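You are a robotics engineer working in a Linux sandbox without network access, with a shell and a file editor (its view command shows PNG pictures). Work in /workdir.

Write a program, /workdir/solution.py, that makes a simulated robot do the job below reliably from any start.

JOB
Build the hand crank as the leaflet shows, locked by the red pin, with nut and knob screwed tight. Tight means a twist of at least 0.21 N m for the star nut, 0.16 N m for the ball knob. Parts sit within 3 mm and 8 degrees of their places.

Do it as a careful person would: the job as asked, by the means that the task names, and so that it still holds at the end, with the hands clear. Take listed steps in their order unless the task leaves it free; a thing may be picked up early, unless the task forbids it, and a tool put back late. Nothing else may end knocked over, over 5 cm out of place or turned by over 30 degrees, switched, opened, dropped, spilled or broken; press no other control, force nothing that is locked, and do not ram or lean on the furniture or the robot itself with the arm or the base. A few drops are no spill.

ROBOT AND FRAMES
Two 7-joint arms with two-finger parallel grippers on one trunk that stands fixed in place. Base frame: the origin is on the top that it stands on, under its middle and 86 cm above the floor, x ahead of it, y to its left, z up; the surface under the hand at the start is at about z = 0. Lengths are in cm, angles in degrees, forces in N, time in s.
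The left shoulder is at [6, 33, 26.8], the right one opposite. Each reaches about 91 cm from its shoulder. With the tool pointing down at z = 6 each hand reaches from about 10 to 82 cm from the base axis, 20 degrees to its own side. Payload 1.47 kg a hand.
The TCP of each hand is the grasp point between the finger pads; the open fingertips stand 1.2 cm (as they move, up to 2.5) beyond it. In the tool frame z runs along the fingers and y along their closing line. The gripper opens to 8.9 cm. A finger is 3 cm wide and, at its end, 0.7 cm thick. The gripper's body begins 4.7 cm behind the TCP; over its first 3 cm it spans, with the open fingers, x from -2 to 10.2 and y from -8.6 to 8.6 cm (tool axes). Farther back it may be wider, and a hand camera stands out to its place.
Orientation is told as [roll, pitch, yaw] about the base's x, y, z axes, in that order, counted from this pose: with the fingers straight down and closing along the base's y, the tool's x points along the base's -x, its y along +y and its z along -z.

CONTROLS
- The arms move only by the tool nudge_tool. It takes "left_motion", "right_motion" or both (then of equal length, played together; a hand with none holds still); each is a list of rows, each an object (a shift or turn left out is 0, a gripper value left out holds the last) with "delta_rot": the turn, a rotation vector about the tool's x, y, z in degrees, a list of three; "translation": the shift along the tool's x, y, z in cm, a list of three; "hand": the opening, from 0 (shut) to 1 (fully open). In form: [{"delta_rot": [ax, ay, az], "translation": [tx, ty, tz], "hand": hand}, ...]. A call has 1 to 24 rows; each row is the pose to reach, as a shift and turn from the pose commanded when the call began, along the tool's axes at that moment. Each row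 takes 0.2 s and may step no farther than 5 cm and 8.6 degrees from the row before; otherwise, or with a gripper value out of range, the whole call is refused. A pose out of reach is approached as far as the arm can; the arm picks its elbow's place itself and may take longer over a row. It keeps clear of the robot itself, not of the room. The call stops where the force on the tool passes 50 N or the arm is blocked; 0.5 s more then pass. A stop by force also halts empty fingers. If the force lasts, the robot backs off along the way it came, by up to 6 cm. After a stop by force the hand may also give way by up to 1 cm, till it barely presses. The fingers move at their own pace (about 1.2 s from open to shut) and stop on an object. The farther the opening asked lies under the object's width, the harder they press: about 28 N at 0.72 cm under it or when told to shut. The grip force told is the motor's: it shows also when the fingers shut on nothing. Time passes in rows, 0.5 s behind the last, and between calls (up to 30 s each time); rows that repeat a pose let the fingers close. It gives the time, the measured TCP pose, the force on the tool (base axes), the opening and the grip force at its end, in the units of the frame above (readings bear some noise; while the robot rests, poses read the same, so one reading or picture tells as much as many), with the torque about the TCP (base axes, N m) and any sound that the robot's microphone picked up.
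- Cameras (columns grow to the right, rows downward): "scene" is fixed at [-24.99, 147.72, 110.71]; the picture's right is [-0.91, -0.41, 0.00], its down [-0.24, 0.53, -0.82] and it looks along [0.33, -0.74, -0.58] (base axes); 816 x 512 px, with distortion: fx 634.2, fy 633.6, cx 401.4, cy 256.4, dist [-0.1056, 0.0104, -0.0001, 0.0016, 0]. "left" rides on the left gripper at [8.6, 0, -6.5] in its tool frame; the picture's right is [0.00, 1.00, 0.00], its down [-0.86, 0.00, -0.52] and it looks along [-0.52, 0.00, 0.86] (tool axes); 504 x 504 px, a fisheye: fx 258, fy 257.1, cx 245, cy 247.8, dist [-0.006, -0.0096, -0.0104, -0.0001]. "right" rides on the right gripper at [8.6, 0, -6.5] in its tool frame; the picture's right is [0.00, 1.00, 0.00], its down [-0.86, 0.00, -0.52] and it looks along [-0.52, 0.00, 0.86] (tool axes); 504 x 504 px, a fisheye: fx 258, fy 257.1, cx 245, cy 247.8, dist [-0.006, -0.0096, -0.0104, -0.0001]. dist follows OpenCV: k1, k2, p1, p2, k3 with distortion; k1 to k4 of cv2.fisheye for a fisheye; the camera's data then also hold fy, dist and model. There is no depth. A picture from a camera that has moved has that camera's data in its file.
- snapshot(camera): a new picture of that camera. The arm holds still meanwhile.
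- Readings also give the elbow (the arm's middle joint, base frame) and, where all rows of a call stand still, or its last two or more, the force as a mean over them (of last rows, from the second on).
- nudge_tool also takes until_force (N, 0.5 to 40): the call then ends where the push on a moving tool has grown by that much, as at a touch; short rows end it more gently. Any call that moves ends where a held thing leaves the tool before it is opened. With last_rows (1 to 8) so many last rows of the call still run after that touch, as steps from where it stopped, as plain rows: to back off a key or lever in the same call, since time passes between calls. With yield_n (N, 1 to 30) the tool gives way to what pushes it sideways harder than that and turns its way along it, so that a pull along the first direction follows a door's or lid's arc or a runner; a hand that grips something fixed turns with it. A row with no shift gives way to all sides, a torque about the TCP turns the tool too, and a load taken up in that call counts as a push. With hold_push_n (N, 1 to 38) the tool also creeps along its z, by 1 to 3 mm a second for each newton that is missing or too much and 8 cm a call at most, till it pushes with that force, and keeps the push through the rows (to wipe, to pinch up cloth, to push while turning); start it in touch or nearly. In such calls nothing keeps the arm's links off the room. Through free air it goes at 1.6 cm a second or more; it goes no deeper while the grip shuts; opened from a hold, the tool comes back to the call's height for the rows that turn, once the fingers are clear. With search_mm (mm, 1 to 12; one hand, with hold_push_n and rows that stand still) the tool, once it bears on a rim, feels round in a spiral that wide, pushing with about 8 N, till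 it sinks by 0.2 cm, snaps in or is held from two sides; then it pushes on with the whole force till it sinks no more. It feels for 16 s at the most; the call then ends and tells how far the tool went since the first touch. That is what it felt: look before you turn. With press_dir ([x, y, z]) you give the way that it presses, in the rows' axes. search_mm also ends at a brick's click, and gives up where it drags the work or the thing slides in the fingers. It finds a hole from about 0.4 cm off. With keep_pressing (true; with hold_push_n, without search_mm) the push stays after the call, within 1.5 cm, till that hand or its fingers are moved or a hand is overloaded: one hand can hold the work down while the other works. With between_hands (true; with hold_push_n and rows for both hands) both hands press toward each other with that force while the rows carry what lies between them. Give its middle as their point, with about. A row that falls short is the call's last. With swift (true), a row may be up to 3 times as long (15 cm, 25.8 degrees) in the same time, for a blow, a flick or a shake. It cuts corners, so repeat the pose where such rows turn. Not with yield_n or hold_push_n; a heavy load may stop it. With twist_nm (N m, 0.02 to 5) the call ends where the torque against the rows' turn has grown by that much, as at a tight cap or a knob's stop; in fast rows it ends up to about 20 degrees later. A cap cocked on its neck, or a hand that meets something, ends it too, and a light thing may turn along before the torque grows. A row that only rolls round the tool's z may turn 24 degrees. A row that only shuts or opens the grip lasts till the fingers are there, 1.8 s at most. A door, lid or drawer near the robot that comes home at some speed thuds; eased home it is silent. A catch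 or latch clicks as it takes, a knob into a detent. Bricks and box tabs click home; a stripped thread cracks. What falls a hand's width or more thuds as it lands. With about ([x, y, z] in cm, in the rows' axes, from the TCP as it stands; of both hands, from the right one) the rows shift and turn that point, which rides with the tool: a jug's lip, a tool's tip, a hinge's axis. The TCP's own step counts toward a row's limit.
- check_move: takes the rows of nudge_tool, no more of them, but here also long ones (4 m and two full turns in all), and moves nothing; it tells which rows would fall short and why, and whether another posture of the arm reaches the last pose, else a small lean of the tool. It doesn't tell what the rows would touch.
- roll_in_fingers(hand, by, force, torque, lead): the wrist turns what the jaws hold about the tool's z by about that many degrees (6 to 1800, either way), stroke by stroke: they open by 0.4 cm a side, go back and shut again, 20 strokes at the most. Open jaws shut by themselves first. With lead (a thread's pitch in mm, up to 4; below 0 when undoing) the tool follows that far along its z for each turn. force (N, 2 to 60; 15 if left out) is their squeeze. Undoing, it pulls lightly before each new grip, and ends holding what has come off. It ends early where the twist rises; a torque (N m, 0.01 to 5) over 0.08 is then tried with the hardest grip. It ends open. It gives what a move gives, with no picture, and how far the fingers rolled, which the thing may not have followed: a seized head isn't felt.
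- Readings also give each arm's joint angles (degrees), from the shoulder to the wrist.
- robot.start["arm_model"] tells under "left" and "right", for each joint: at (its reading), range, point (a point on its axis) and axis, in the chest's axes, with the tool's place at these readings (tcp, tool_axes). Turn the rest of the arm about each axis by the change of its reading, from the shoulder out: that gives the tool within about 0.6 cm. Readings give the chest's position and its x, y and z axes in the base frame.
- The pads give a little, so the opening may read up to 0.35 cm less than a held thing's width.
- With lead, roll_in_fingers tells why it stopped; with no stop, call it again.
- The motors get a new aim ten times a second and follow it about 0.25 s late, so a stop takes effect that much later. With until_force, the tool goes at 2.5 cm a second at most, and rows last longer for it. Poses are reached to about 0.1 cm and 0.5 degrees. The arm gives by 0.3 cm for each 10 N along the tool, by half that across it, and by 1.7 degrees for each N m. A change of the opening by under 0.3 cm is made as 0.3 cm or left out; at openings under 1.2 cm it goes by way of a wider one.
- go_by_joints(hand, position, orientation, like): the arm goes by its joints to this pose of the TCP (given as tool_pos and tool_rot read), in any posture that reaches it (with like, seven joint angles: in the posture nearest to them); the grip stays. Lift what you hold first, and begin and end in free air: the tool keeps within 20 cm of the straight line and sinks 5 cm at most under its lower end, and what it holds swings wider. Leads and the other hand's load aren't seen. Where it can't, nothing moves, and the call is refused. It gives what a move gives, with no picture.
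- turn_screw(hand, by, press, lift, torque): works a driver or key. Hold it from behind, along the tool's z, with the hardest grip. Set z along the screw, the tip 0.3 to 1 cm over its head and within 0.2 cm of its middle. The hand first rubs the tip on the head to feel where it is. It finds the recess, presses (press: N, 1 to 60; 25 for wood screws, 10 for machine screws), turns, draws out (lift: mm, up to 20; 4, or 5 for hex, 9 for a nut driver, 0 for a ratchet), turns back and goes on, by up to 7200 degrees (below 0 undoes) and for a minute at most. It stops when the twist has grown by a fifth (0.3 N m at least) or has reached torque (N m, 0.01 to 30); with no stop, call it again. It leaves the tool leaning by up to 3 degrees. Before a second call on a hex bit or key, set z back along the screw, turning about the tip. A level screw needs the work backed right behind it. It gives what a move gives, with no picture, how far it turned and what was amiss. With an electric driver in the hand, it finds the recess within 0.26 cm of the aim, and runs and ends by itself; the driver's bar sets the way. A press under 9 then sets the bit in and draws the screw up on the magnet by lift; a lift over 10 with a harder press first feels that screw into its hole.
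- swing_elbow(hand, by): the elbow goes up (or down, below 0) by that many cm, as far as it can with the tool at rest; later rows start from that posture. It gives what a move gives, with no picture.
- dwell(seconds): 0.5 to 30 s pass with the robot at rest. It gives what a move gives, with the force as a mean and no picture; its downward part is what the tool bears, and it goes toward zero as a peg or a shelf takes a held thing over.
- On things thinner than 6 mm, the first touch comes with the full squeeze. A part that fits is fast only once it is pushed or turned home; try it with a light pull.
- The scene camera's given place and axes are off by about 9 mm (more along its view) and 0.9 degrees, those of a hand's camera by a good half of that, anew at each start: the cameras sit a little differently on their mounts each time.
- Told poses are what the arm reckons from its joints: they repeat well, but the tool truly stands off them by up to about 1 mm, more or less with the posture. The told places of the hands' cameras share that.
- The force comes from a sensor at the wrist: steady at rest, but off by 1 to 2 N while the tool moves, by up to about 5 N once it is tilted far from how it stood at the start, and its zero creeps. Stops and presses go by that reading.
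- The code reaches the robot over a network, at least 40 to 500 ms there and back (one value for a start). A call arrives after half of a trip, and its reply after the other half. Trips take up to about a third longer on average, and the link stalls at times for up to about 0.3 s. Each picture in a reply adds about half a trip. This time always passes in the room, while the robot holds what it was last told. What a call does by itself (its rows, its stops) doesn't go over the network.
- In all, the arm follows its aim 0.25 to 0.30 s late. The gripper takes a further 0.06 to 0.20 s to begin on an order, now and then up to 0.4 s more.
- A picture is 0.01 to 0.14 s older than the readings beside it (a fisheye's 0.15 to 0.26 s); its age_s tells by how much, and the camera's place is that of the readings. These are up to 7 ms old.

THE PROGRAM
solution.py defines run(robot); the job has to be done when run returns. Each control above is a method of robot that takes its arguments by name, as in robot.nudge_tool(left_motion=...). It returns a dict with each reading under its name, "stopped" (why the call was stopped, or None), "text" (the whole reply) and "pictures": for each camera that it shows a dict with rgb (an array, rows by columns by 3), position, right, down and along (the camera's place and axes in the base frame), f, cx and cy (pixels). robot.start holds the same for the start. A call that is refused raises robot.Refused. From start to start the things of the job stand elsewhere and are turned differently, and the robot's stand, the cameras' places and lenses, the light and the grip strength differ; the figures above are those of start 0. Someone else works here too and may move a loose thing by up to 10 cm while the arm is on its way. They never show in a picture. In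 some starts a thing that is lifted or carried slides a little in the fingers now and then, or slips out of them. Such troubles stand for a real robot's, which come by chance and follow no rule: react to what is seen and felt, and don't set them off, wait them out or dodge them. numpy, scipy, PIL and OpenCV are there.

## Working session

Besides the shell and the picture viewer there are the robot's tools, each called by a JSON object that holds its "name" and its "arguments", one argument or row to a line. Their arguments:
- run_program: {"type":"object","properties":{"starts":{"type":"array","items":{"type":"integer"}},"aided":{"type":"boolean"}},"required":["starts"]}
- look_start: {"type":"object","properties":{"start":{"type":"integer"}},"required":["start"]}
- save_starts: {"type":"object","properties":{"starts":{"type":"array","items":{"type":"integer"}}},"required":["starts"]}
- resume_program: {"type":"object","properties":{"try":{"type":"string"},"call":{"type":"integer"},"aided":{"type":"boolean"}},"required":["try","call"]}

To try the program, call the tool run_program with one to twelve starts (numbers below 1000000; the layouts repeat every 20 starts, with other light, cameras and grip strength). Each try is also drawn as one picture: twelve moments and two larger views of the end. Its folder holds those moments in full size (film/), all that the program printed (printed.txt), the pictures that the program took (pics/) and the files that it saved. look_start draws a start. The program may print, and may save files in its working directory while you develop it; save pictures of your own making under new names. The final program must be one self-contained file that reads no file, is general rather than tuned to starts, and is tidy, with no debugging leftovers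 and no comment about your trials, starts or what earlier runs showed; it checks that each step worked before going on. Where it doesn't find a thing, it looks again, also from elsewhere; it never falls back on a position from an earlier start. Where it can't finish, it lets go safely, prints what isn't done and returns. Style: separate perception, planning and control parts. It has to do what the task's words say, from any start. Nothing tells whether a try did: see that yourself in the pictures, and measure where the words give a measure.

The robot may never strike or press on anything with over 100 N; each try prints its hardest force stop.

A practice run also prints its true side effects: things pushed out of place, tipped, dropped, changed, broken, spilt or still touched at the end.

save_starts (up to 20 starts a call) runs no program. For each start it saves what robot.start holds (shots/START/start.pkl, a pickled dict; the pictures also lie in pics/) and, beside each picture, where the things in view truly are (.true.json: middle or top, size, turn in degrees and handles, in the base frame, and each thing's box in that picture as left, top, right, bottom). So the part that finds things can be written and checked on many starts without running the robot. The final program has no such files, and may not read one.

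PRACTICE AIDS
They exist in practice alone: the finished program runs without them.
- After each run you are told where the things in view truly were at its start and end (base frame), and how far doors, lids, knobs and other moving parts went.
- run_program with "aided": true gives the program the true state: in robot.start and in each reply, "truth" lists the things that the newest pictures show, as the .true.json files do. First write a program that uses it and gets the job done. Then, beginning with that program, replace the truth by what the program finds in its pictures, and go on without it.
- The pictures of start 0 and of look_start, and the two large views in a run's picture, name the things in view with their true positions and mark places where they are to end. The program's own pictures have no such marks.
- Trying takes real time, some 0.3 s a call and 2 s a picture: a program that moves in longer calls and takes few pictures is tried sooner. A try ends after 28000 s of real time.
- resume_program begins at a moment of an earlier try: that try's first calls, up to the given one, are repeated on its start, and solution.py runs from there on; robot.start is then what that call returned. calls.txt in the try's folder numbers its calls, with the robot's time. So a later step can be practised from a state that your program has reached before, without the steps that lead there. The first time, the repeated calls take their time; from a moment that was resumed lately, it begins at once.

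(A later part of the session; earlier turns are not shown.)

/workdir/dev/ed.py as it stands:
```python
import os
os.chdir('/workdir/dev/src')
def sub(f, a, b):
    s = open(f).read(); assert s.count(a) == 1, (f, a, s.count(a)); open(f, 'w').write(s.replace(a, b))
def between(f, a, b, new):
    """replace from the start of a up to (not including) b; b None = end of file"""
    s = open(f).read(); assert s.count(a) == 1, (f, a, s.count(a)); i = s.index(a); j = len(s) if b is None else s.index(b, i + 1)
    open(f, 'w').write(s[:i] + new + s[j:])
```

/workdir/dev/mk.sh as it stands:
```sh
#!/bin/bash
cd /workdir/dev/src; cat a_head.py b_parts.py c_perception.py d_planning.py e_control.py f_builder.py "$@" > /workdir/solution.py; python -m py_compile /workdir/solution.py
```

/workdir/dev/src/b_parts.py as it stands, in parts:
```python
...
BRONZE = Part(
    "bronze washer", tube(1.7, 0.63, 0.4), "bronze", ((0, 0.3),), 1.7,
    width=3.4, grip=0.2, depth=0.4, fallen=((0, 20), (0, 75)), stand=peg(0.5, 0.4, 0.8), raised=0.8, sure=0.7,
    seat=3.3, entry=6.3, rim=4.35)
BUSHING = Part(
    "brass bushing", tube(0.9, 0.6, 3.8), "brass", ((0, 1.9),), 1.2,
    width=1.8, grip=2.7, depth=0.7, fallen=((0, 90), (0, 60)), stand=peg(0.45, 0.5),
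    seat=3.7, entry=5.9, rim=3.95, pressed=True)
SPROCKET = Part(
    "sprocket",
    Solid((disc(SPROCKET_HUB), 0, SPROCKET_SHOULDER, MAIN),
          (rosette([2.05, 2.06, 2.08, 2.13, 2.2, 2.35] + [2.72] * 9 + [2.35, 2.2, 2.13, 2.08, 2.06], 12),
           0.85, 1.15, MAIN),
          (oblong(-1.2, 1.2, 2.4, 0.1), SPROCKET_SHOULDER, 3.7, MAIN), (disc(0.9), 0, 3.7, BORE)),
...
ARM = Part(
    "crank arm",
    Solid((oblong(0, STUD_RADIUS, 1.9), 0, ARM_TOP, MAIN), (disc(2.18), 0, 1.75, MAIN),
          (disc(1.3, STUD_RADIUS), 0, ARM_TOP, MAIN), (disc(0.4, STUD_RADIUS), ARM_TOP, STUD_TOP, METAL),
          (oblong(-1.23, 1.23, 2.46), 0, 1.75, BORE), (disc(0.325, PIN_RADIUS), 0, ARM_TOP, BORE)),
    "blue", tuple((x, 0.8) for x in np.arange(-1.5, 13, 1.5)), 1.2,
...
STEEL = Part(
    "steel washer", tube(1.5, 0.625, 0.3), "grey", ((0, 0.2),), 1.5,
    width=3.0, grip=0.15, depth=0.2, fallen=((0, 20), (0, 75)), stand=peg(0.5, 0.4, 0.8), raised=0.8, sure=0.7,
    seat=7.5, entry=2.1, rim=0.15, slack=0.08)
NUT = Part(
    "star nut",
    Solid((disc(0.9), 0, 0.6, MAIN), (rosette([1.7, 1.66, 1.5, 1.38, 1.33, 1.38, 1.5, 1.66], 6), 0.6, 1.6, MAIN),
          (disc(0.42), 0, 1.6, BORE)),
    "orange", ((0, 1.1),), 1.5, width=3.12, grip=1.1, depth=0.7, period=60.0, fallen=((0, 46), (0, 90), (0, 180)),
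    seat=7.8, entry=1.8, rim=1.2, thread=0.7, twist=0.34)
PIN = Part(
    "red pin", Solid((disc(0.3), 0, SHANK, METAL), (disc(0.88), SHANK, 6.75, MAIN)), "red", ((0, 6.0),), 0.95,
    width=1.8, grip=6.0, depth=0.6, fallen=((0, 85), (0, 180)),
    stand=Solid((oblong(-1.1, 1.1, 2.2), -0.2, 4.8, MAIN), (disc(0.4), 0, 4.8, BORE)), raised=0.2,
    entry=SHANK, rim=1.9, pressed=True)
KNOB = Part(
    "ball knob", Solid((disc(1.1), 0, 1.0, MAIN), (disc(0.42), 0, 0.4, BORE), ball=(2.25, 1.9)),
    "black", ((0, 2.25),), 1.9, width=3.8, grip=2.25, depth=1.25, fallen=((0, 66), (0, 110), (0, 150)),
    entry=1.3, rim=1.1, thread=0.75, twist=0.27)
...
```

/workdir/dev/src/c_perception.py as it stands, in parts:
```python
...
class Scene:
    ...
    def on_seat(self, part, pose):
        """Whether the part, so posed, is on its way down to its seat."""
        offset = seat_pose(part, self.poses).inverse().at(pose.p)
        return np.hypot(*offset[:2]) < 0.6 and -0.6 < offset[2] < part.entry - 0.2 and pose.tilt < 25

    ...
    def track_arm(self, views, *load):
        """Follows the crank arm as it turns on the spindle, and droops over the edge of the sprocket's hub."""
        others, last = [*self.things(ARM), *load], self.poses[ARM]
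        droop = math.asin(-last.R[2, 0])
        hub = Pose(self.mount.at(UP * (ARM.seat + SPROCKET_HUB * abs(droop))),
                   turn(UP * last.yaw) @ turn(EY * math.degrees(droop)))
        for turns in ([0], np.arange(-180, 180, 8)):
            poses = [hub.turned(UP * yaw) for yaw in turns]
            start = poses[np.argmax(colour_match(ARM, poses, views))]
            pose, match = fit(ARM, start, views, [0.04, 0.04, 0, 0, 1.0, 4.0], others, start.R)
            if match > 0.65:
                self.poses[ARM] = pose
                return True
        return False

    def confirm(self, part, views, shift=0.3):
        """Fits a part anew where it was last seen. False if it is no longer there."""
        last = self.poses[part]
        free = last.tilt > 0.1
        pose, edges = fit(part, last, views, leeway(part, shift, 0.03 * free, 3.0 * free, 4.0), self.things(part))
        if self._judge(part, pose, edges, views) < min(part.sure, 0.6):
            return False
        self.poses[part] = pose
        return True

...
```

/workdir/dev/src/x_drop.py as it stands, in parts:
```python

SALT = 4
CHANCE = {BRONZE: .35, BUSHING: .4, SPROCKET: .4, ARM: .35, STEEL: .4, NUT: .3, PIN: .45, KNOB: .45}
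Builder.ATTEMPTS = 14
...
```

```bash
cd /workdir/runs; grep -h "STOP" 052*/dbg.txt | cut -c1-220; echo; sed -n '/DROPPED steel/,$p' 052_start2/dbg.txt | grep -v -E "track_mount|track_arm|=====" | cut -c1-175 | sed 's/steel washer/SW/' | head -26; echo; sed -n '/DROPPED ball/,$p' 052_start8/dbg.txt | grep -v -E "track_mount|track_arm|in_hand" | cut -c1-175 | sed 's/ball knob/BK/' | head -36
```

```text
 420 STOP stopped in row 10 (left hand): the force on the tool passed its limit at 50 N (t ['new', 'press', 'press_home', 'wobble', 'follow']

 590 DROPPED SW carry f 0.74 ([30.4, 38.5, 3.8], 15, -102.0) mount [36.36 36.22  3.28]
 590 TROUBLE dropped [36.3  36.17 16.98] 0.0 
 604 inspect SW False 0.11/0.48 False 
 633 _find SW 2 0.74 [30.38 38.69  3.4 ] t0.0 y-0.0 TRUE d[-0.02  0.19 -0.4 ] t15 y-102.0 
 633 _find SW 3 0.99 [30.41 38.66  3.85] t18.4 y159.0 TRUE d[0.01 0.16 0.05] t15 y-102.0 (13s)
 633 transfer SW lean 0 at [ 0.55 -0.   -0.2 ] goal t0 grasp [30.23 38.73  6.18] y-21 l18 release y-95 l0 checks 2 
 669 confirm SW True 0.74/0.74 [30.36 38.61  3.83] t14.7 y-149.2 TRUE d[-0.04  0.11  0.03] t15 y-102.0 
 680 confirm SW True 0.65/0.65 [30.5  38.72  3.82] t12.2 y-149.4 TRUE d[0.1  0.12 0.02] t14 y-101.0 
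 680 in_hand 0.73 [-0.24 -0.01  0.25] [ 0.  -1.7  0. ] 
 684 TROUBLE it slipped out of the fingers [33.33 37.32 17.25] 0.0 
 694 inspect SW False 0.00/0.50 False 
 727 _find SW 2 0.35 [34.46 24.04  4.2 ] t0.0 y-0.0 TRUE d[ 32.96 -55.46   4.  ] t180 y142.0 
 727 _find SW 3 0.64 [40.2  -5.95  1.45] t77.3 y-4.3 TRUE d[ 38.7  -85.45   1.25] t180 y142.0 (12s)
 727 _find SW 2 0.60 [38.34 36.73  4.66] t0.0 y-0.0 TRUE d[ 36.84 -42.77   4.46] t180 y142.0 (10s)
 783 _find SW 2 0.43 [38.44 38.3   4.2 ] t0.0 y-0.0 TRUE d[ 36.94 -41.2    4.  ] t180 y142.0 
 783 _find SW 3 0.45 [41.82 -5.98  0.1 ] t0.0 y-0.0 TRUE d[ 40.32 -85.48  -0.1 ] t180 y142.0 (12s)
 783 _find SW 2 0.43 [34.32 38.29  4.2 ] t0.0 y-0.0 TRUE d[ 32.82 -41.21   4.  ] t180 y142.0 (8s)
 783 TROUBLE it is nowhere to be seen [27.   40.01 21.03] 8.88 
 816 inspect SW False 0.01/0.45 False 
 844 _find SW 2 0.37 [34.46 24.06  4.2 ] t0.0 y-0.0 TRUE d[ 32.96 -55.44   4.  ] t180 y142.0 
 844 _find SW 3 0.58 [35.2  26.05  5.56] t85.8 y-1.5 TRUE d[ 33.7  -53.45   5.36] t180 y142.0 (12s)
 844 _find SW 2 0.61 [38.39 38.22  4.2 ] t0.0 y-0.0 TRUE d[ 36.89 -41.28   4.  ] t180 y142.0 (9s)
 899 _find SW 2 0.43 [38.48 38.31  4.2 ] t0.0 y-0.0 TRUE d[ 36.98 -41.19   4.  ] t180 y142.0 
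 899 _find SW 3 0.45 [41.83 -6.09  0.1 ] t0.0 y-0.0 TRUE d[ 40.33 -85.59  -0.1 ] t180 y142.0 (13s)
 899 _find SW 2 0.44 [38.48 38.3   4.2 ] t0.0 y0.0 TRUE d[ 36.98 -41.2    4.  ] t180 y142.0 (11s)
 899 TROUBLE it is nowhere to be seen [26.97 40.01 20.97] 8.88 

 952 DROPPED BK carry f 0.52 ([22.6, 7.1, 5.0], 68, -78.0) mount [36.15 26.08  3.32]
 952 TROUBLE dropped [36.15 13.12 18.09] 0.0 
 956 ===== BK pic 59
 965 inspect BK False 0.01/0.19 False 
 999 _find BK 2 0.68 [22.51  7.1   5.37] t0.0 y-0.0 TRUE d[-0.09 -0.    0.37] t68 y-78.0 
 999 _find BK 3 0.92 [22.62  7.1   5.16] t65.5 y-162.4 TRUE d[0.02 0.   0.16] t68 y-78.0 (17s)
 999 transfer BK lean 16 at [-0.    0.   -0.93] goal t3 grasp [21.38  6.71  6.18] y-162 l50 release y-85 l13 checks 5 
1038 confirm BK True 0.87/0.87 [22.52  7.01  5.15] t65.1 y-162.0 TRUE d[-0.08 -0.09  0.15] t68 y-78.0 
1052 confirm BK True 0.84/0.84 [22.52  6.93  5.13] t65.5 y-161.9 TRUE d[-0.08 -0.07  0.13] t69 y-78.0 
1067 check_hold [36.06 13.2  14.38] t4.3 y-89.9 TRUE d[-0.04 -0.    0.08] t6 y-10.0 3.64 
1078 lower True 0.75 [-0.06  0.05] [-0.6  0.8  1.7] 
1089 inspect BK True 0.94/0.94 (array([0.18, 0.09, 0.44]), '[36.25 13.25 12.21] t2.4 y-89.9 TRUE d[-0.05 -0.15 -0.09] t3 y-10.0') 
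1089 ===== BK pic 74
1089 transfer BK lean 0 at [-0.    0.   -1.25] goal t2 grasp [36.25 13.19 13.55] y-90 l2 release y-90 l2 checks 2 
1112 confirm BK True 0.93/0.93 [36.22 13.25 12.23] t4.8 y-89.9 TRUE d[ 0.02 -0.15 -0.07] t3 y-10.0 
1113 lower True 0.44 [0.09 0.06] [-0.2  0.5  1.9] 
1125 inspect BK True 0.94/0.94 (array([0.22, 0.08, 0.3 ]), '[36.19 13.24 12.19] t1.6 y-90.0 TRUE d[-0.11 -0.16 -0.11] t3 y-10.0') 
1125 ===== BK pic 77
1125 transfer BK lean 0 at [-0.    0.   -1.25] goal t2 grasp [36.19 13.2  13.53] y-90 l2 release y-90 l2 checks 2 
1150 confirm BK True 0.94/0.94 [36.18 13.24 12.21] t4.3 y-90.0 TRUE d[-0.02 -0.16 -0.09] t3 y-10.0 
1152 lower True 0.29 [0.13 0.1 ] [-0.3  0.7  1.8] 
1164 inspect BK True 0.94/0.94 (array([ 0.25,  0.1 , -0.03]), '[36.21 13.28 12.11] t0.4 y-90.0 TRUE d[ 0.01 -0.12 -0.19] t3 y-10.0') 
1164 ===== BK pic 80
1164 transfer BK lean 0 at [-0.   -0.   -1.25] goal t0 grasp [36.21 13.27 13.45] y-90 l0 release y-90 l0 checks 2 
1189 confirm BK True 0.95/0.95 [36.17 13.17 12.14] t4.1 y-90.0 TRUE d[-0.03 -0.23 -0.16] t4 y-10.0 
1190 lower True -0.02 [0.22 0.06] [-0.2  0.2  1.6] 
1202 inspect BK True 0.94/0.94 (array([ 0.24,  0.05, -0.05]), '[36.18 13.3  12.15] t0.0 y-90.0 TRUE d[-0.02 -0.1  -0.15] t3 y-10.0') 
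1202 ===== BK pic 83
1202 transfer BK lean 0 at [-0.   -0.   -1.25] goal t0 grasp [36.18 13.3  13.49] y-90 l0 release y-90 l0 checks 2 
1226 confirm BK True 0.93/0.93 [36.16 13.22 12.18] t4.2 y-90.0 TRUE d[-0.04 -0.18 -0.12] t3 y-10.0 
1228 lower True -0.04 [0.17 0.04] [-0.4  0.2  1.9] 
1240 inspect BK True 0.93/0.93 (array([ 0.25,  0.05, -0.04]), '[36.16 13.3  12.17] t0.1 y-90.0 TRUE d[-0.04 -0.1  -0.13] t3 y-10.0') 
1240 ===== BK pic 86
1240 transfer BK lean 0 at [ 0.    0.   -1.25] goal t0 grasp [36.16 13.3  13.51] y-90 l0 release y-90 l0 checks 2 
1264 confirm BK True 0.91/0.91 [36.08 13.21 12.2 ] t4.4 y-90.0 TRUE d[-0.02 -0.19 -0.1 ] t3 y-10.0 
1266 lower True -0.05 [0.17 0.02] [ 0.2 -0.6  1.8] 
```

```bash
cd /workdir/runs; sed -n '/===== red pin/,$p' 052_start8/dbg.txt | grep -E "track_arm|=====" | cut -c1-130 | head -16; for s in 5 6 9 11 13 14; do echo "# $s"; sed -n '/===== ball knob/,$p' 052_start$s/dbg.txt | grep -E "track_arm|inspect ball|lower" | cut -c1-130 | tail -5; done
```

```text
 839 ===== red pin pic 52
 878 track_arm True [36.13 20.3  10.06] t1.7 y-90.2 TRUE d[-0.07 -0.    0.06] t2 y-90.0 
 915 track_arm True [36.16 20.24  9.9 ] t3.1 y-89.9 TRUE d[-0.04 -0.06  0.  ] t3 y-90.0 
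 915 ===== ball knob pic 57
 956 ===== ball knob pic 59
 965 track_arm True [36.17 20.26  9.96] t3.0 y-89.8 TRUE d[-0.03 -0.04  0.06] t3 y-90.0 
1067 track_arm True [36.18 20.22  9.93] t3.2 y-89.7 TRUE d[-0.02 -0.08  0.03] t3 y-90.0 
1089 track_arm True [36.15 20.22 10.03] t2.4 y-89.9 TRUE d[-0.05 -0.08  0.13] t3 y-90.0 
1089 ===== ball knob pic 74
1125 track_arm True [36.12 20.22 10.08] t1.6 y-90.0 TRUE d[-0.08 -0.08  0.18] t3 y-90.0 
1125 ===== ball knob pic 77
1164 track_arm True [36.12 20.24 10.17] t0.4 y-90.0 TRUE d[-0.08 -0.06  0.27] t3 y-90.0 
1164 ===== ball knob pic 80
1202 track_arm True [36.12 20.24 10.18] t0.0 y-90.0 TRUE d[-0.08 -0.06  0.28] t3 y-90.0 
1202 ===== ball knob pic 83
1240 track_arm True [36.11 20.25 10.18] t0.1 y-90.0 TRUE d[-0.09 -0.05  0.28] t3 y-90.0 
# 5
1716 track_arm True [36.29 20.19  9.94] t3.4 y-90.3 TRUE d[-0.01 -0.01  0.04] t3 y-90.0 
1744 lower True 0.69 [-0.06  0.07] [-0.4  0.   1.8] 
1933 track_arm True [36.24 20.25  9.95] t3.4 y-91.2 TRUE d[ 0.04 -0.05  0.05] t4 y-91.0 
1933 inspect ball knob True 0.95/0.95 (array([ 0.11,  0.  , -0.08]), '[36.1  13.35 11.49] t3.4 y-91.1 TRUE d[ 0.   -0.05 -0.01] t4
1941 track_arm True [36.24 20.28  9.93] t3.5 y-91.2 TRUE d[ 0.04 -0.02  0.03] t4 y-91.0 
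# 6
1610 track_arm True [36.24 30.    9.94] t3.5 y-89.2 TRUE d[-0.06 -0.2   0.04] t3 y-89.0 
1623 lower True 0.78 [0.   0.04] [-0.1  0.8  0.5] 
1819 track_arm True [36.24 30.12  9.97] t3.4 y-91.0 TRUE d[-0.06 -0.08  0.07] t4 y-90.0 
1819 inspect ball knob True 0.96/0.96 (array([ 0.1 ,  0.21, -0.17]), '[36.33 23.21 11.42] t3.4 y-90.9 TRUE d[ 0.03 -0.19 -0.08] t4
1829 track_arm True [36.32 30.1   9.91] t3.9 y-90.4 TRUE d[ 0.02 -0.1   0.01] t4 y-90.0 
# 9
1104 track_arm True [31.29 25.1   9.96] t3.2 y-89.9 TRUE d[ 0.09 -0.1   0.06] t3 y-90.0 
1111 lower True 0.72 [ 0.05 -0.05] [-0.1 -0.7  1.8] 
1300 track_arm True [31.3  25.16  9.95] t3.3 y-90.0 TRUE d[ 0.1  -0.04  0.05] t4 y-90.0 
1300 inspect ball knob True 0.97/0.97 (array([ 0.17, -0.01, -0.12]), '[31.3  18.2  11.47] t3.3 y-89.9 TRUE d[ 0.1  -0.2  -0.03] t4
1308 track_arm True [31.31 25.15  9.92] t3.6 y-89.9 TRUE d[ 0.11 -0.05  0.02] t4 y-90.0 
# 11
1507 track_arm True [31.3  20.25  9.93] t3.5 y-88.9 TRUE d[ 0.   -0.05  0.03] t4 y-89.0 
1515 lower True 0.74 [-0.04 -0.06] [ 0.7 -1.   0.2] 
1703 track_arm True [31.32 20.24  9.95] t3.3 y-89.5 TRUE d[-0.08 -0.06  0.05] t4 y-90.0 
1703 inspect ball knob True 0.96/0.96 (array([ 0.16,  0.01, -0.11]), '[31.38 13.29 11.46] t3.3 y-89.5 TRUE d[-0.02 -0.11 -0.04] t4
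1711 track_arm True [31.34 20.25  9.95] t3.3 y-89.6 TRUE d[-0.06 -0.05  0.05] t4 y-90.0 
# 13
1223 track_arm True [36.2  29.99  9.93] t3.4 y-90.0 TRUE d[ 0.   -0.21  0.03] t3 y-90.0 
1232 lower True 0.71 [-0.09  0.05] [0.  0.2 0.6] 
1417 track_arm True [36.25 30.08  9.96] t3.2 y-91.0 TRUE d[-0.05 -0.12  0.06] t4 y-91.0 
1417 inspect ball knob True 0.97/0.97 (array([ 0.09,  0.05, -0.2 ]), '[36.19 23.2  11.4 ] t3.2 y-90.9 TRUE d[-0.01 -0.2  -0.1 ] t4
1425 track_arm True [36.25 30.09  9.95] t3.2 y-90.9 TRUE d[-0.05 -0.11  0.05] t4 y-91.0 
# 14
1180 track_arm True [36.21 20.23  9.9 ] t3.7 y-89.2 TRUE d[-0.09 -0.07  0.  ] t4 y-89.0 
1191 lower True 0.80 [0.01 0.02] [-1.1 -0.2  1.3] 
1382 track_arm True [36.16 20.32 10.03] t2.6 y-90.0 TRUE d[-0.04  0.02  0.13] t4 y-90.0 
1382 inspect ball knob True 0.96/0.96 (array([ 0.17, -0.06, -0.4 ]), '[36.09 13.38 11.34] t2.6 y-90.0 TRUE d[-0.11 -0.12 -0.16] t4
1390 track_arm True [36.13 20.29  9.93] t3.2 y-90.2 TRUE d[-0.07 -0.01  0.03] t4 y-90.0 
```

```bash
cd /workdir/dev; python - <<'EOF'
from ed import *
sub('c_perception.py','''        free = last.tilt > 0.1
''','''        free = last.tilt > 0.1 and not self.on_seat(part, last)
''')
sub('c_perception.py','''        droop = math.asin(-last.R[2, 0])
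''','''        droop = math.asin(-last.R[2, 0])
        end_shows = not (KNOB in self.poses and self.on_seat(KNOB, self.poses[KNOB]))
''')
sub('c_perception.py','[0.04, 0.04, 0, 0, 1.0, 4.0], others','[0.04, 0.04, 0, 0, 1.0 * end_shows, 4.0], others')
sub('x_drop.py','''SALT = 4
CHANCE = {BRONZE: .35, BUSHING: .4, SPROCKET: .4, ARM: .35, STEEL: .4, NUT: .3, PIN: .45, KNOB: .45}''','''SALT = 5
CHANCE = {BRONZE: 0, BUSHING: .2, SPROCKET: 0, ARM: .6, STEEL: 0, NUT: 0, PIN: .7, KNOB: 1}''')
EOF
./mk.sh x_debug.py x_drop.py && echo built
```

```text
built
```

{"name": "run_program", "arguments": {
  "starts": [8,15,16,17,19,7],
  "aided": true
}}

```text
start 8: the program ran to its end; ended at 1393 s after 764 calls; force stops 0; side effects: none; picture: runs/053_start8/film.png
truly, at the start (base frame, cm): bronze thrust washer middle [26.8, 38.0, 4.3], turned -90.0 degrees; brass bushing middle [30.3, 45.5, 5.2], turned -90.0 degrees; chain sprocket middle [38.3, 39.0, 5.1], turned -90.0 degrees; crank arm middle [41.8, 2.2, 4.5], turned -90.0 degrees; steel top washer middle [25.8, 30.0, 4.2], turned -90.0 degrees; lock pin middle [31.3, -3.5, 6.9], turned -90.0 degrees; star nut middle [26.3, 12.0, 4.1], turned -90.0 degrees; ball knob middle [28.3, 4.0, 5.3], turned -90.0 degrees; nut middle [58.4, 41.8, 37.6], turned 102.0 degrees; bottom third sixteen-drawer parts cabinet drawer middle [61.3, 40.2, 38.9], slid to 0.0 (shut 0.0, open 12.5); wing nut middle [58.4, 32.1, 38.1], turned 102.0 degrees; bottom right sixteen-drawer parts cabinet drawer middle [61.3, 30.5, 38.9], slid to 0.0 (shut 0.0, open 12.5); paint can lid middle [58.0, 60.0, 9.8], turned -90.0 degrees; plywood sample middle [30.0, 61.0, 0.6], turned 90.0 degrees; crank mount middle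 [36.3, 21.0, 8.1], turned -90.0 degrees; crank leaflet middle [58.0, 18.0, 13.0], turned -90.0 degrees
truly, at the end (base frame, cm): chain sprocket middle [36.4, 26.0, 8.9], turned -90.0 degrees; crank arm middle [36.4, 20.1, 9.9], turned -90.0 degrees; steel top washer middle [36.3, 26.0, 10.9], turned -91.0 degrees; lock pin middle [36.4, 19.5, 8.0], turned -120.0 degrees; star nut middle [36.3, 26.0, 11.9], turned -106.0 degrees; ball knob middle [36.4, 13.3, 11.5], turned -100.0 degrees; crank mount middle [36.3, 21.0, 8.1], turned -90.0 degrees; crank parts board middle [34.3, 21.0, 4.3], turned -90.0 degrees; burred steel strip middle [41.0, -25.0, 0.3], turned 86.0 degrees; nail middle [56.0, -25.0, 8.1], slid to 0.0 (shut 0.0, open 3.6); bottom right sixteen-drawer parts cabinet drawer middle [61.3, 30.5, 38.9], slid to 0.0 (shut 0.0, open 12.5); crank leaflet middle [58.0, 18.0, 13.0], turned -90.0 degrees; corded drill middle [39.1, -50.1, 3.1], turned -180.0 degrees; block with a started nail middle [56.0, -25.0, 3.2], turned 83.0 degrees; drill trigger middle [37.1, -48.4, 2.3], slid to -0.0 (shut 0.0, open 0.8); drill chuck middle [50.6, -43.5, 3.1], turned to 0.0 degrees (shut 0.0, open 360.0)
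truly, parts that move: bottom third sixteen-drawer parts cabinet drawer slides from 0 (shut) to 125 (open) mm: 0 at the start, 0 to 0 on the way, 0 at the end; bottom right sixteen-drawer parts cabinet drawer slides from 0 (shut) to 125 (open) mm: 0 at the start, 0 to 0 on the way, 0 at the end; nail slides from 0 (shut) to 36 (open) mm: 0 at the start, 0 to 0 on the way, 0 at the end; drill chuck turns from 0 (shut) to 360 (open) degrees: 0 at the start, 0 to 0 on the way, 0 at the end; drill trigger slides from 0 (shut) to 8 (open) mm: -0 at the start, -0 to -0 on the way, -0 at the end
star nut: it is no longer where it was
red pin: dropped
ball knob: dropped
The crank is built, locked and screwed tight.

start 15: the program ran to its end; ended at 2265 s after 1440 calls; force stops 0; side effects: none; picture: runs/053_start15/film.png
truly, at the start (base frame, cm): bronze thrust washer middle [26.8, 38.0, 4.3], turned -90.0 degrees; brass bushing middle [30.3, 45.5, 5.2], turned -90.0 degrees; chain sprocket middle [38.3, 39.0, 5.1], turned -90.0 degrees; crank arm middle [41.8, 2.2, 4.5], turned -90.0 degrees; steel top washer middle [25.8, 30.0, 4.2], turned -90.0 degrees; lock pin middle [31.3, -3.5, 6.9], turned -90.0 degrees; star nut middle [26.3, 12.0, 4.1], turned -90.0 degrees; ball knob middle [28.3, 4.0, 5.3], turned -90.0 degrees; bottom right sixteen-drawer parts cabinet drawer middle [61.3, 30.5, 38.9], slid to 0.0 (shut 0.0, open 12.5); crank leaflet middle [58.0, 18.0, 13.0], turned -90.0 degrees; crank mount middle [36.3, 21.0, 8.1], turned -90.0 degrees; paint can lid middle [58.0, 60.0, 9.8], turned -90.0 degrees; nail middle [56.0, -25.0, 8.1], slid to 0.0 (shut 0.0, open 3.6); plywood sample middle [30.0, 61.0, 0.6], turned 90.0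 degrees; crank parts board middle [34.3, 21.0, 4.3], turned -90.0 degrees; block with a started nail middle [56.0, -25.0, 3.2], turned 83.0 degrees
truly, at the end (base frame, cm): chain sprocket middle [36.3, 26.1, 8.9], turned -90.0 degrees; crank arm middle [36.3, 20.2, 9.9], turned -90.0 degrees; steel top washer middle [36.3, 26.1, 10.9], turned -92.0 degrees; lock pin middle [36.3, 19.6, 8.0], turned -119.0 degrees; star nut middle [36.3, 26.1, 11.9], turned -112.0 degrees; ball knob middle [-3.8, 14.4, 1.8], turned 105.0 degrees; crank mount middle [36.3, 21.1, 8.1], turned -90.0 degrees; crank parts board middle [34.3, 21.0, 4.3], turned -90.0 degrees; burred steel strip middle [41.0, -25.0, 0.3], turned 86.0 degrees; nail middle [56.0, -25.0, 8.1], slid to 0.0 (shut 0.0, open 3.6); bottom right sixteen-drawer parts cabinet drawer middle [61.3, 30.5, 38.9], slid to 0.0 (shut 0.0, open 12.5); crank leaflet middle [58.0, 18.0, 13.0], turned -90.0 degrees; corded drill middle [39.1, -50.1, 3.1], turned -180.0 degrees; block with a started nail middle [56.0, -25.0, 3.2], turned 83.0 degrees; drill trigger middle [37.1, -48.4, 2.3], slid to -0.0 (shut 0.0, open 0.8); drill chuck middle [50.6, -43.5, 3.1], turned to 0.0 degrees (shut 0.0, open 360.0)
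truly, parts that move: bottom right sixteen-drawer parts cabinet drawer slides from 0 (shut) to 125 (open) mm: 0 at the start, 0 to 0 on the way, 0 at the end; nail slides from 0 (shut) to 36 (open) mm: 0 at the start, 0 to 0 on the way, 0 at the end; drill trigger slides from 0 (shut) to 8 (open) mm: -0 at the start, -0 to -0 on the way, -0 at the end; drill chuck turns from 0 (shut) to 360 (open) degrees: 0 at the start, 0 to 0 on the way, 0 at the end
crank arm: dropped
crank arm: it is no longer where it was
red pin: dropped
ball knob: dropped
ball knob: it is no longer where it was
ball knob: it is no longer where it was
ball knob: it is no longer where it was
ball knob: it is no longer where it was
ball knob: the fingers met something beside it
ball knob: it is no longer where it was
ball knob: it is no longer where it was
ball knob: the fingers met something beside it
ball knob: it is no longer where it was
ball knob: it is no longer where it was
ball knob: it is no longer where it was
ball knob: it is no longer where it was
ball knob: it is no longer where it was
Stopped: the ball knob could not be fitted
Not fitted: ball knob

start 16: the program ran to its end; ended at 1470 s after 868 calls; force stops 0; side effects: none; picture: runs/053_start16/film.png
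truly, at the start (base frame, cm): bronze thrust washer middle [26.8, 38.0, 4.3], turned -90.0 degrees; brass bushing middle [30.3, 45.5, 5.2], turned -90.0 degrees; chain sprocket middle [38.3, 39.0, 5.1], turned -90.0 degrees; crank arm middle [41.8, 2.2, 4.5], turned -90.0 degrees; steel top washer middle [25.8, 30.0, 4.2], turned -90.0 degrees; lock pin middle [31.3, -3.5, 6.9], turned -90.0 degrees; star nut middle [26.3, 12.0, 4.1], turned -90.0 degrees; ball knob middle [28.3, 4.0, 5.3], turned -90.0 degrees; nut middle [58.4, 41.8, 37.6], turned 102.0 degrees; bottom third sixteen-drawer parts cabinet drawer middle [61.3, 40.2, 38.9], slid to 0.0 (shut 0.0, open 12.5); wing nut middle [58.4, 32.0, 38.1], turned 102.0 degrees; paint can lid middle [58.0, 60.0, 9.8], turned -90.0 degrees; crank mount middle [36.3, 21.0, 8.1], turned -90.0 degrees; bottom right sixteen-drawer parts cabinet drawer middle [61.3, 30.5, 38.9], slid to 0.0 (shut 0.0, open 12.5); crank leaflet middle [58.0, 18.0, 13.0], turned -90.0 degrees; crank parts board middle [34.3, 21.0, 4.3], turned -90.0 degrees
truly, at the end (base frame, cm): chain sprocket middle [36.3, 26.1, 8.9], turned -91.0 degrees; crank arm middle [36.2, 20.2, 9.9], turned -91.0 degrees; steel top washer middle [36.3, 26.1, 10.9], turned -91.0 degrees; lock pin middle [36.2, 19.6, 8.0], turned -48.0 degrees; star nut middle [36.3, 26.1, 11.9], turned -109.0 degrees; ball knob middle [36.1, 13.4, 11.5], turned -120.0 degrees; crank mount middle [36.3, 21.1, 8.1], turned -90.0 degrees; crank parts board middle [34.3, 21.0, 4.3], turned -90.0 degrees; wing nut middle [58.4, 32.0, 38.1], turned 102.0 degrees; burred steel strip middle [41.0, -25.0, 0.3], turned 86.0 degrees; nail middle [56.0, -25.0, 8.1], slid to 0.0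 (shut 0.0, open 3.6); bottom right sixteen-drawer parts cabinet drawer middle [61.3, 30.5, 38.9], slid to 0.0 (shut 0.0, open 12.5); crank leaflet middle [58.0, 18.0, 13.0], turned -90.0 degrees; bottom third sixteen-drawer parts cabinet drawer middle [61.3, 40.2, 38.9], slid to 0.0 (shut 0.0, open 12.5); corded drill middle [39.1, -50.1, 3.1], turned 180.0 degrees; block with a started nail middle [56.0, -25.0, 3.2], turned 83.0 degrees
truly, parts that move: bottom third sixteen-drawer parts cabinet drawer slides from 0 (shut) to 125 (open) mm: 0 at the start, 0 to 0 on the way, 0 at the end; bottom right sixteen-drawer parts cabinet drawer slides from 0 (shut) to 125 (open) mm: 0 at the start, 0 to 0 on the way, 0 at the end; nail slides from 0 (shut) to 36 (open) mm: 0 at the start, 0 to 0 on the way, 0 at the end; drill trigger slides from 0 (shut) to 8 (open) mm: -0 at the start, -0 to -0 on the way, -0 at the end; drill chuck turns from 0 (shut) to 360 (open) degrees: 0 at the start, 0 to 0 on the way, 0 at the end
brass bushing: it slipped out of the fingers
crank arm: dropped
red pin: dropped
ball knob: dropped
The crank is built, locked and screwed tight.

start 17: the program ran to its end; ended at 1836 s after 1036 calls; force stops 0; side effects: none; picture: runs/053_start17/film.png
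truly, at the start (base frame, cm): bronze thrust washer middle [26.8, 38.0, 4.3], turned -90.0 degrees; brass bushing middle [30.3, 45.5, 5.2], turned -90.0 degrees; chain sprocket middle [38.3, 39.0, 5.1], turned -90.0 degrees; crank arm middle [41.8, 2.2, 4.5], turned -90.0 degrees; steel top washer middle [25.8, 30.0, 4.2], turned -90.0 degrees; lock pin middle [31.3, -3.5, 6.9], turned -90.0 degrees; star nut middle [26.3, 12.0, 4.1], turned -90.0 degrees; ball knob middle [28.3, 4.0, 5.3], turned -90.0 degrees; bottom right sixteen-drawer parts cabinet drawer middle [61.3, 30.5, 38.9], slid to 0.0 (shut 0.0, open 12.5); crank leaflet middle [58.0, 18.0, 13.0], turned -90.0 degrees; crank mount middle [36.3, 21.0, 8.1], turned -90.0 degrees; crank parts board middle [34.3, 21.0, 4.3], turned -90.0 degrees; paint can lid middle [58.0, 60.0, 9.8], turned -90.0 degrees; blue paint can middle [58.0, 60.0, 4.9], turned -90.0 degrees; plywood sample middle [30.0, 61.0, 0.6], turned 90.0 degrees; nail middle [56.0, -25.0, 8.1], slid to 0.0 (shut 0.0, open 3.6)
truly, at the end (base frame, cm): chain sprocket middle [36.3, 26.1, 8.9], turned -90.0 degrees; crank arm middle [36.4, 20.2, 9.9], turned -90.0 degrees; steel top washer middle [36.3, 26.1, 10.9], turned -90.0 degrees; lock pin middle [36.4, 19.6, 8.0], turned -120.0 degrees; star nut middle [36.4, 26.1, 11.9], turned -108.0 degrees; ball knob middle [36.4, 13.4, 11.5], turned 139.0 degrees; crank mount middle [36.3, 21.1, 8.1], turned -90.0 degrees; crank parts board middle [34.3, 21.0, 4.3], turned -90.0 degrees; burred steel strip middle [41.0, -25.0, 0.3], turned 86.0 degrees; nail middle [56.0, -25.0, 8.1], slid to 0.0 (shut 0.0, open 3.6); crank leaflet middle [58.0, 18.0, 13.0], turned -90.0 degrees; corded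 drill middle [39.1, -50.1, 3.1], turned 180.0 degrees; block with a started nail middle [56.0, -25.0, 3.2], turned 83.0 degrees; drill trigger middle [37.0, -48.4, 2.3], slid to -0.0 (shut 0.0, open 0.8); drill chuck middle [50.6, -43.5, 3.1], turned to 0.0 degrees (shut 0.0, open 360.0); plywood sample middle [30.0, 61.0, 0.6], turned 90.0 degrees
truly, parts that move: bottom right sixteen-drawer parts cabinet drawer slides from 0 (shut) to 125 (open) mm: 0 at the start, 0 to 0 on the way, 0 at the end; nail slides from 0 (shut) to 36 (open) mm: 0 at the start, 0 to 0 on the way, 0 at the end; drill trigger slides from 0 (shut) to 8 (open) mm: -0 at the start, -0 to -0 on the way, -0 at the end; drill chuck turns from 0 (shut) to 360 (open) degrees: 0 at the start, 0 to 0 on the way, 0 at the end
crank arm: dropped
crank arm: it slipped out of the fingers
red pin: dropped
ball knob: dropped
ball knob: it is not seen on its seat
ball knob: it slipped out of the fingers
The crank is built, locked and screwed tight.

start 19: the program ran to its end; ended at 1505 s after 905 calls; force stops 0; side effects: none; picture: runs/053_start19/film.png
truly, at the start (base frame, cm): bronze thrust washer middle [26.8, 38.0, 4.3], turned -90.0 degrees; brass bushing middle [30.3, 45.5, 5.2], turned -90.0 degrees; chain sprocket middle [38.3, 39.0, 5.1], turned -90.0 degrees; crank arm middle [41.8, 2.2, 4.5], turned -90.0 degrees; steel top washer middle [25.8, 30.0, 4.2], turned -90.0 degrees; lock pin middle [31.3, -3.5, 6.9], turned -90.0 degrees; star nut middle [26.3, 12.0, 4.1], turned -90.0 degrees; ball knob middle [28.3, 4.0, 5.3], turned -90.0 degrees; nut middle [58.4, 41.8, 37.6], turned 102.0 degrees; bottom third sixteen-drawer parts cabinet drawer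 middle [61.3, 40.2, 38.9], slid to 0.0 (shut 0.0, open 12.5); wing nut middle [58.4, 32.1, 38.1], turned 102.0 degrees; paint can lid middle [58.0, 60.0, 9.8], turned -90.0 degrees; bottom right sixteen-drawer parts cabinet drawer middle [61.3, 30.5, 38.9], slid to 0.0 (shut 0.0, open 12.5); plywood sample middle [30.0, 61.0, 0.6], turned 90.0 degrees; blue paint can middle [58.0, 60.0, 4.9], turned -90.0 degrees; crank mount middle [36.3, 21.0, 8.1], turned -90.0 degrees
truly, at the end (base frame, cm): chain sprocket middle [36.4, 26.1, 8.9], turned -90.0 degrees; crank arm middle [36.4, 20.2, 9.9], turned -90.0 degrees; steel top washer middle [36.4, 26.1, 10.9], turned -90.0 degrees; lock pin middle [36.4, 19.6, 8.0], turned -120.0 degrees; star nut middle [36.4, 26.0, 11.9], turned -108.0 degrees; ball knob middle [36.4, 13.4, 11.5], turned -95.0 degrees; crank mount middle [36.3, 21.0, 8.1], turned -90.0 degrees; crank parts board middle [34.3, 21.0, 4.3], turned -90.0 degrees; burred steel strip middle [41.0, -25.0, 0.3], turned 86.0 degrees; nail middle [56.0, -25.0, 8.1], slid to 0.0 (shut 0.0, open 3.6); bottom right sixteen-drawer parts cabinet drawer middle [61.3, 30.5, 38.9], slid to 0.0 (shut 0.0, open 12.5); crank leaflet middle [58.0, 18.0, 13.0], turned -90.0 degrees; corded drill middle [39.1, -50.1, 3.1], turned -180.0 degrees; block with a started nail middle [56.0, -25.0, 3.2], turned 83.0 degrees; drill trigger middle [37.1, -48.4, 2.3], slid to -0.0 (shut 0.0, open 0.8); drill chuck middle [50.6, -43.5, 3.1], turned to 0.0 degrees (shut 0.0, open 360.0)
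truly, parts that move: bottom third sixteen-drawer parts cabinet drawer slides from 0 (shut) to 125 (open) mm: 0 at the start, 0 to 0 on the way, 0 at the end; bottom right sixteen-drawer parts cabinet drawer slides from 0 (shut) to 125 (open) mm: 0 at the start, 0 to 0 on the way, 0 at the end; nail slides from 0 (shut) to 36 (open) mm: 0 at the start, 0 to 0 on the way, 0 at the end; drill chuck turns from 0 (shut) to 360 (open) degrees: 0 at the start, 0 to 0 on the way, 0 at the end; drill trigger slides from 0 (shut) to 8 (open) mm: -0 at the start, -0 to -0 on the way, -0 at the end
brass bushing: it slipped out of the fingers
crank arm: dropped
star nut: it slipped out of the fingers
red pin: dropped
ball knob: dropped
The crank is built, locked and screwed tight.

start 7: the program ran to its end; ended at 2285 s after 1371 calls; force stops 0; side effects: none; picture: runs/053_start7/film.png
truly, at the start (base frame, cm): bronze thrust washer middle [21.8, 38.0, 4.3], turned -90.0 degrees; brass bushing middle [25.3, 45.5, 5.2], turned -90.0 degrees; chain sprocket middle [33.3, 39.0, 5.1], turned -90.0 degrees; crank arm middle [36.8, 2.2, 4.5], turned -90.0 degrees; steel top washer middle [20.8, 30.0, 4.2], turned -90.0 degrees; lock pin middle [26.3, -3.5, 6.9], turned -90.0 degrees; star nut middle [21.3, 12.0, 4.1], turned -90.0 degrees; ball knob middle [23.3, 4.0, 5.3], turned -90.0 degrees; wing nut middle [53.4, 32.0, 38.1], turned 102.0 degrees; paint can lid middle [53.0, 60.0, 9.8], turned -90.0 degrees; bottom right sixteen-drawer parts cabinet drawer middle [56.3, 30.5, 38.9], slid to 0.0 (shut 0.0, open 12.5); crank leaflet middle [53.0, 18.0, 13.0], turned -90.0 degrees; blue paint can middle [53.0, 60.0, 4.9], turned -90.0 degrees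; crank mount middle [31.3, 21.0, 8.1], turned -90.0 degrees; plywood sample middle [25.0, 61.0, 0.6], turned 90.0 degrees; crank parts board middle [29.3, 21.0, 4.3], turned -90.0 degrees
truly, at the end (base frame, cm): chain sprocket middle [31.2, 26.1, 8.8], turned -180.0 degrees; crank arm middle [31.2, 20.3, 9.9], turned -90.0 degrees; steel top washer middle [31.2, 26.1, 10.9], turned -105.0 degrees; lock pin middle [31.2, 19.6, 8.1], turned -90.0 degrees; star nut middle [31.2, 26.1, 11.9], turned -75.0 degrees; ball knob middle [-2.9, 14.4, 1.9], turned 51.0 degrees; crank mount middle [31.2, 21.1, 8.1], turned -90.0 degrees; crank parts board middle [29.3, 21.0, 4.3], turned -90.0 degrees; bottom right sixteen-drawer parts cabinet drawer middle [56.3, 30.5, 38.9], slid to 0.0 (shut 0.0, open 12.5); nail middle [51.0, -25.0, 8.1], slid to 0.0 (shut 0.0, open 3.6); crank leaflet middle [53.0, 18.0, 13.0], turned -90.0 degrees; burred steel strip middle [36.0, -25.0, 0.3], turned 86.0 degrees; block with a started nail middle [51.0, -25.0, 3.2], turned 83.0 degrees; corded drill middle [34.1, -50.1, 3.1], turned 180.0 degrees; drill chuck middle [45.6, -43.5, 3.1], turned to 0.0 degrees (shut 0.0, open 360.0); drill trigger middle [32.1, -48.4, 2.3], slid to -0.0 (shut 0.0, open 0.8)
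truly, parts that move: bottom right sixteen-drawer parts cabinet drawer slides from 0 (shut) to 125 (open) mm: 0 at the start, 0 to 0 on the way, 0 at the end; nail slides from 0 (shut) to 36 (open) mm: 0 at the start, 0 to 0 on the way, 0 at the end; drill chuck turns from 0 (shut) to 360 (open) degrees: 0 at the start, 0 to 0 on the way, 0 at the end; drill trigger slides from 0 (shut) to 8 (open) mm: -0 at the start, -0 to -0 on the way, -0 at the end
sprocket: it slipped out of the fingers
crank arm: dropped
ball knob: dropped
ball knob: it can't be gripped where it lies
ball knob: it is no longer where it was
ball knob: it can't be gripped where it lies
ball knob: it is no longer where it was
ball knob: it is no longer where it was
ball knob: it is nowhere to be seen
ball knob: it is no longer where it was
ball knob: it is nowhere to be seen
ball knob: it is nowhere to be seen
ball knob: it is no longer where it was
ball knob: it is no longer where it was
ball knob: it is no longer where it was
ball knob: it is no longer where it was
Stopped: the ball knob could not be fitted
Not fitted: ball knob
```

```bash
cd /workdir; ls runs | tail -30; wc -l dev/src/*.py; cat dev/mk.sh
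```

```text
046_start0
046_start10
046_start3
046_start4
046_start7
046_start9
047_start4
048_start7
049_start7
050_start7
051_start1
051_start10
051_start12
051_start18
051_start4
051_start7
052_start11
052_start13
052_start14
052_start2
052_start5
052_start6
052_start8
052_start9
053_start15
053_start16
053_start17
053_start19
053_start7
053_start8
   106 dev/src/a_head.py
   301 dev/src/b_parts.py
   508 dev/src/c_perception.py
   280 dev/src/d_planning.py
   235 dev/src/e_control.py
   369 dev/src/f_builder.py
   131 dev/src/x_aided.py
    83 dev/src/x_debug.py
    29 dev/src/x_drop.py
    25 dev/src/x_exp.py
    10 dev/src/x_p2.py
    18 dev/src/x_probe.py
  2095 total
#!/bin/bash
cd /workdir/dev/src; cat a_head.py b_parts.py c_perception.py d_planning.py e_control.py f_builder.py "$@" > /workdir/solution.py; python -m py_compile /workdir/solution.py
```

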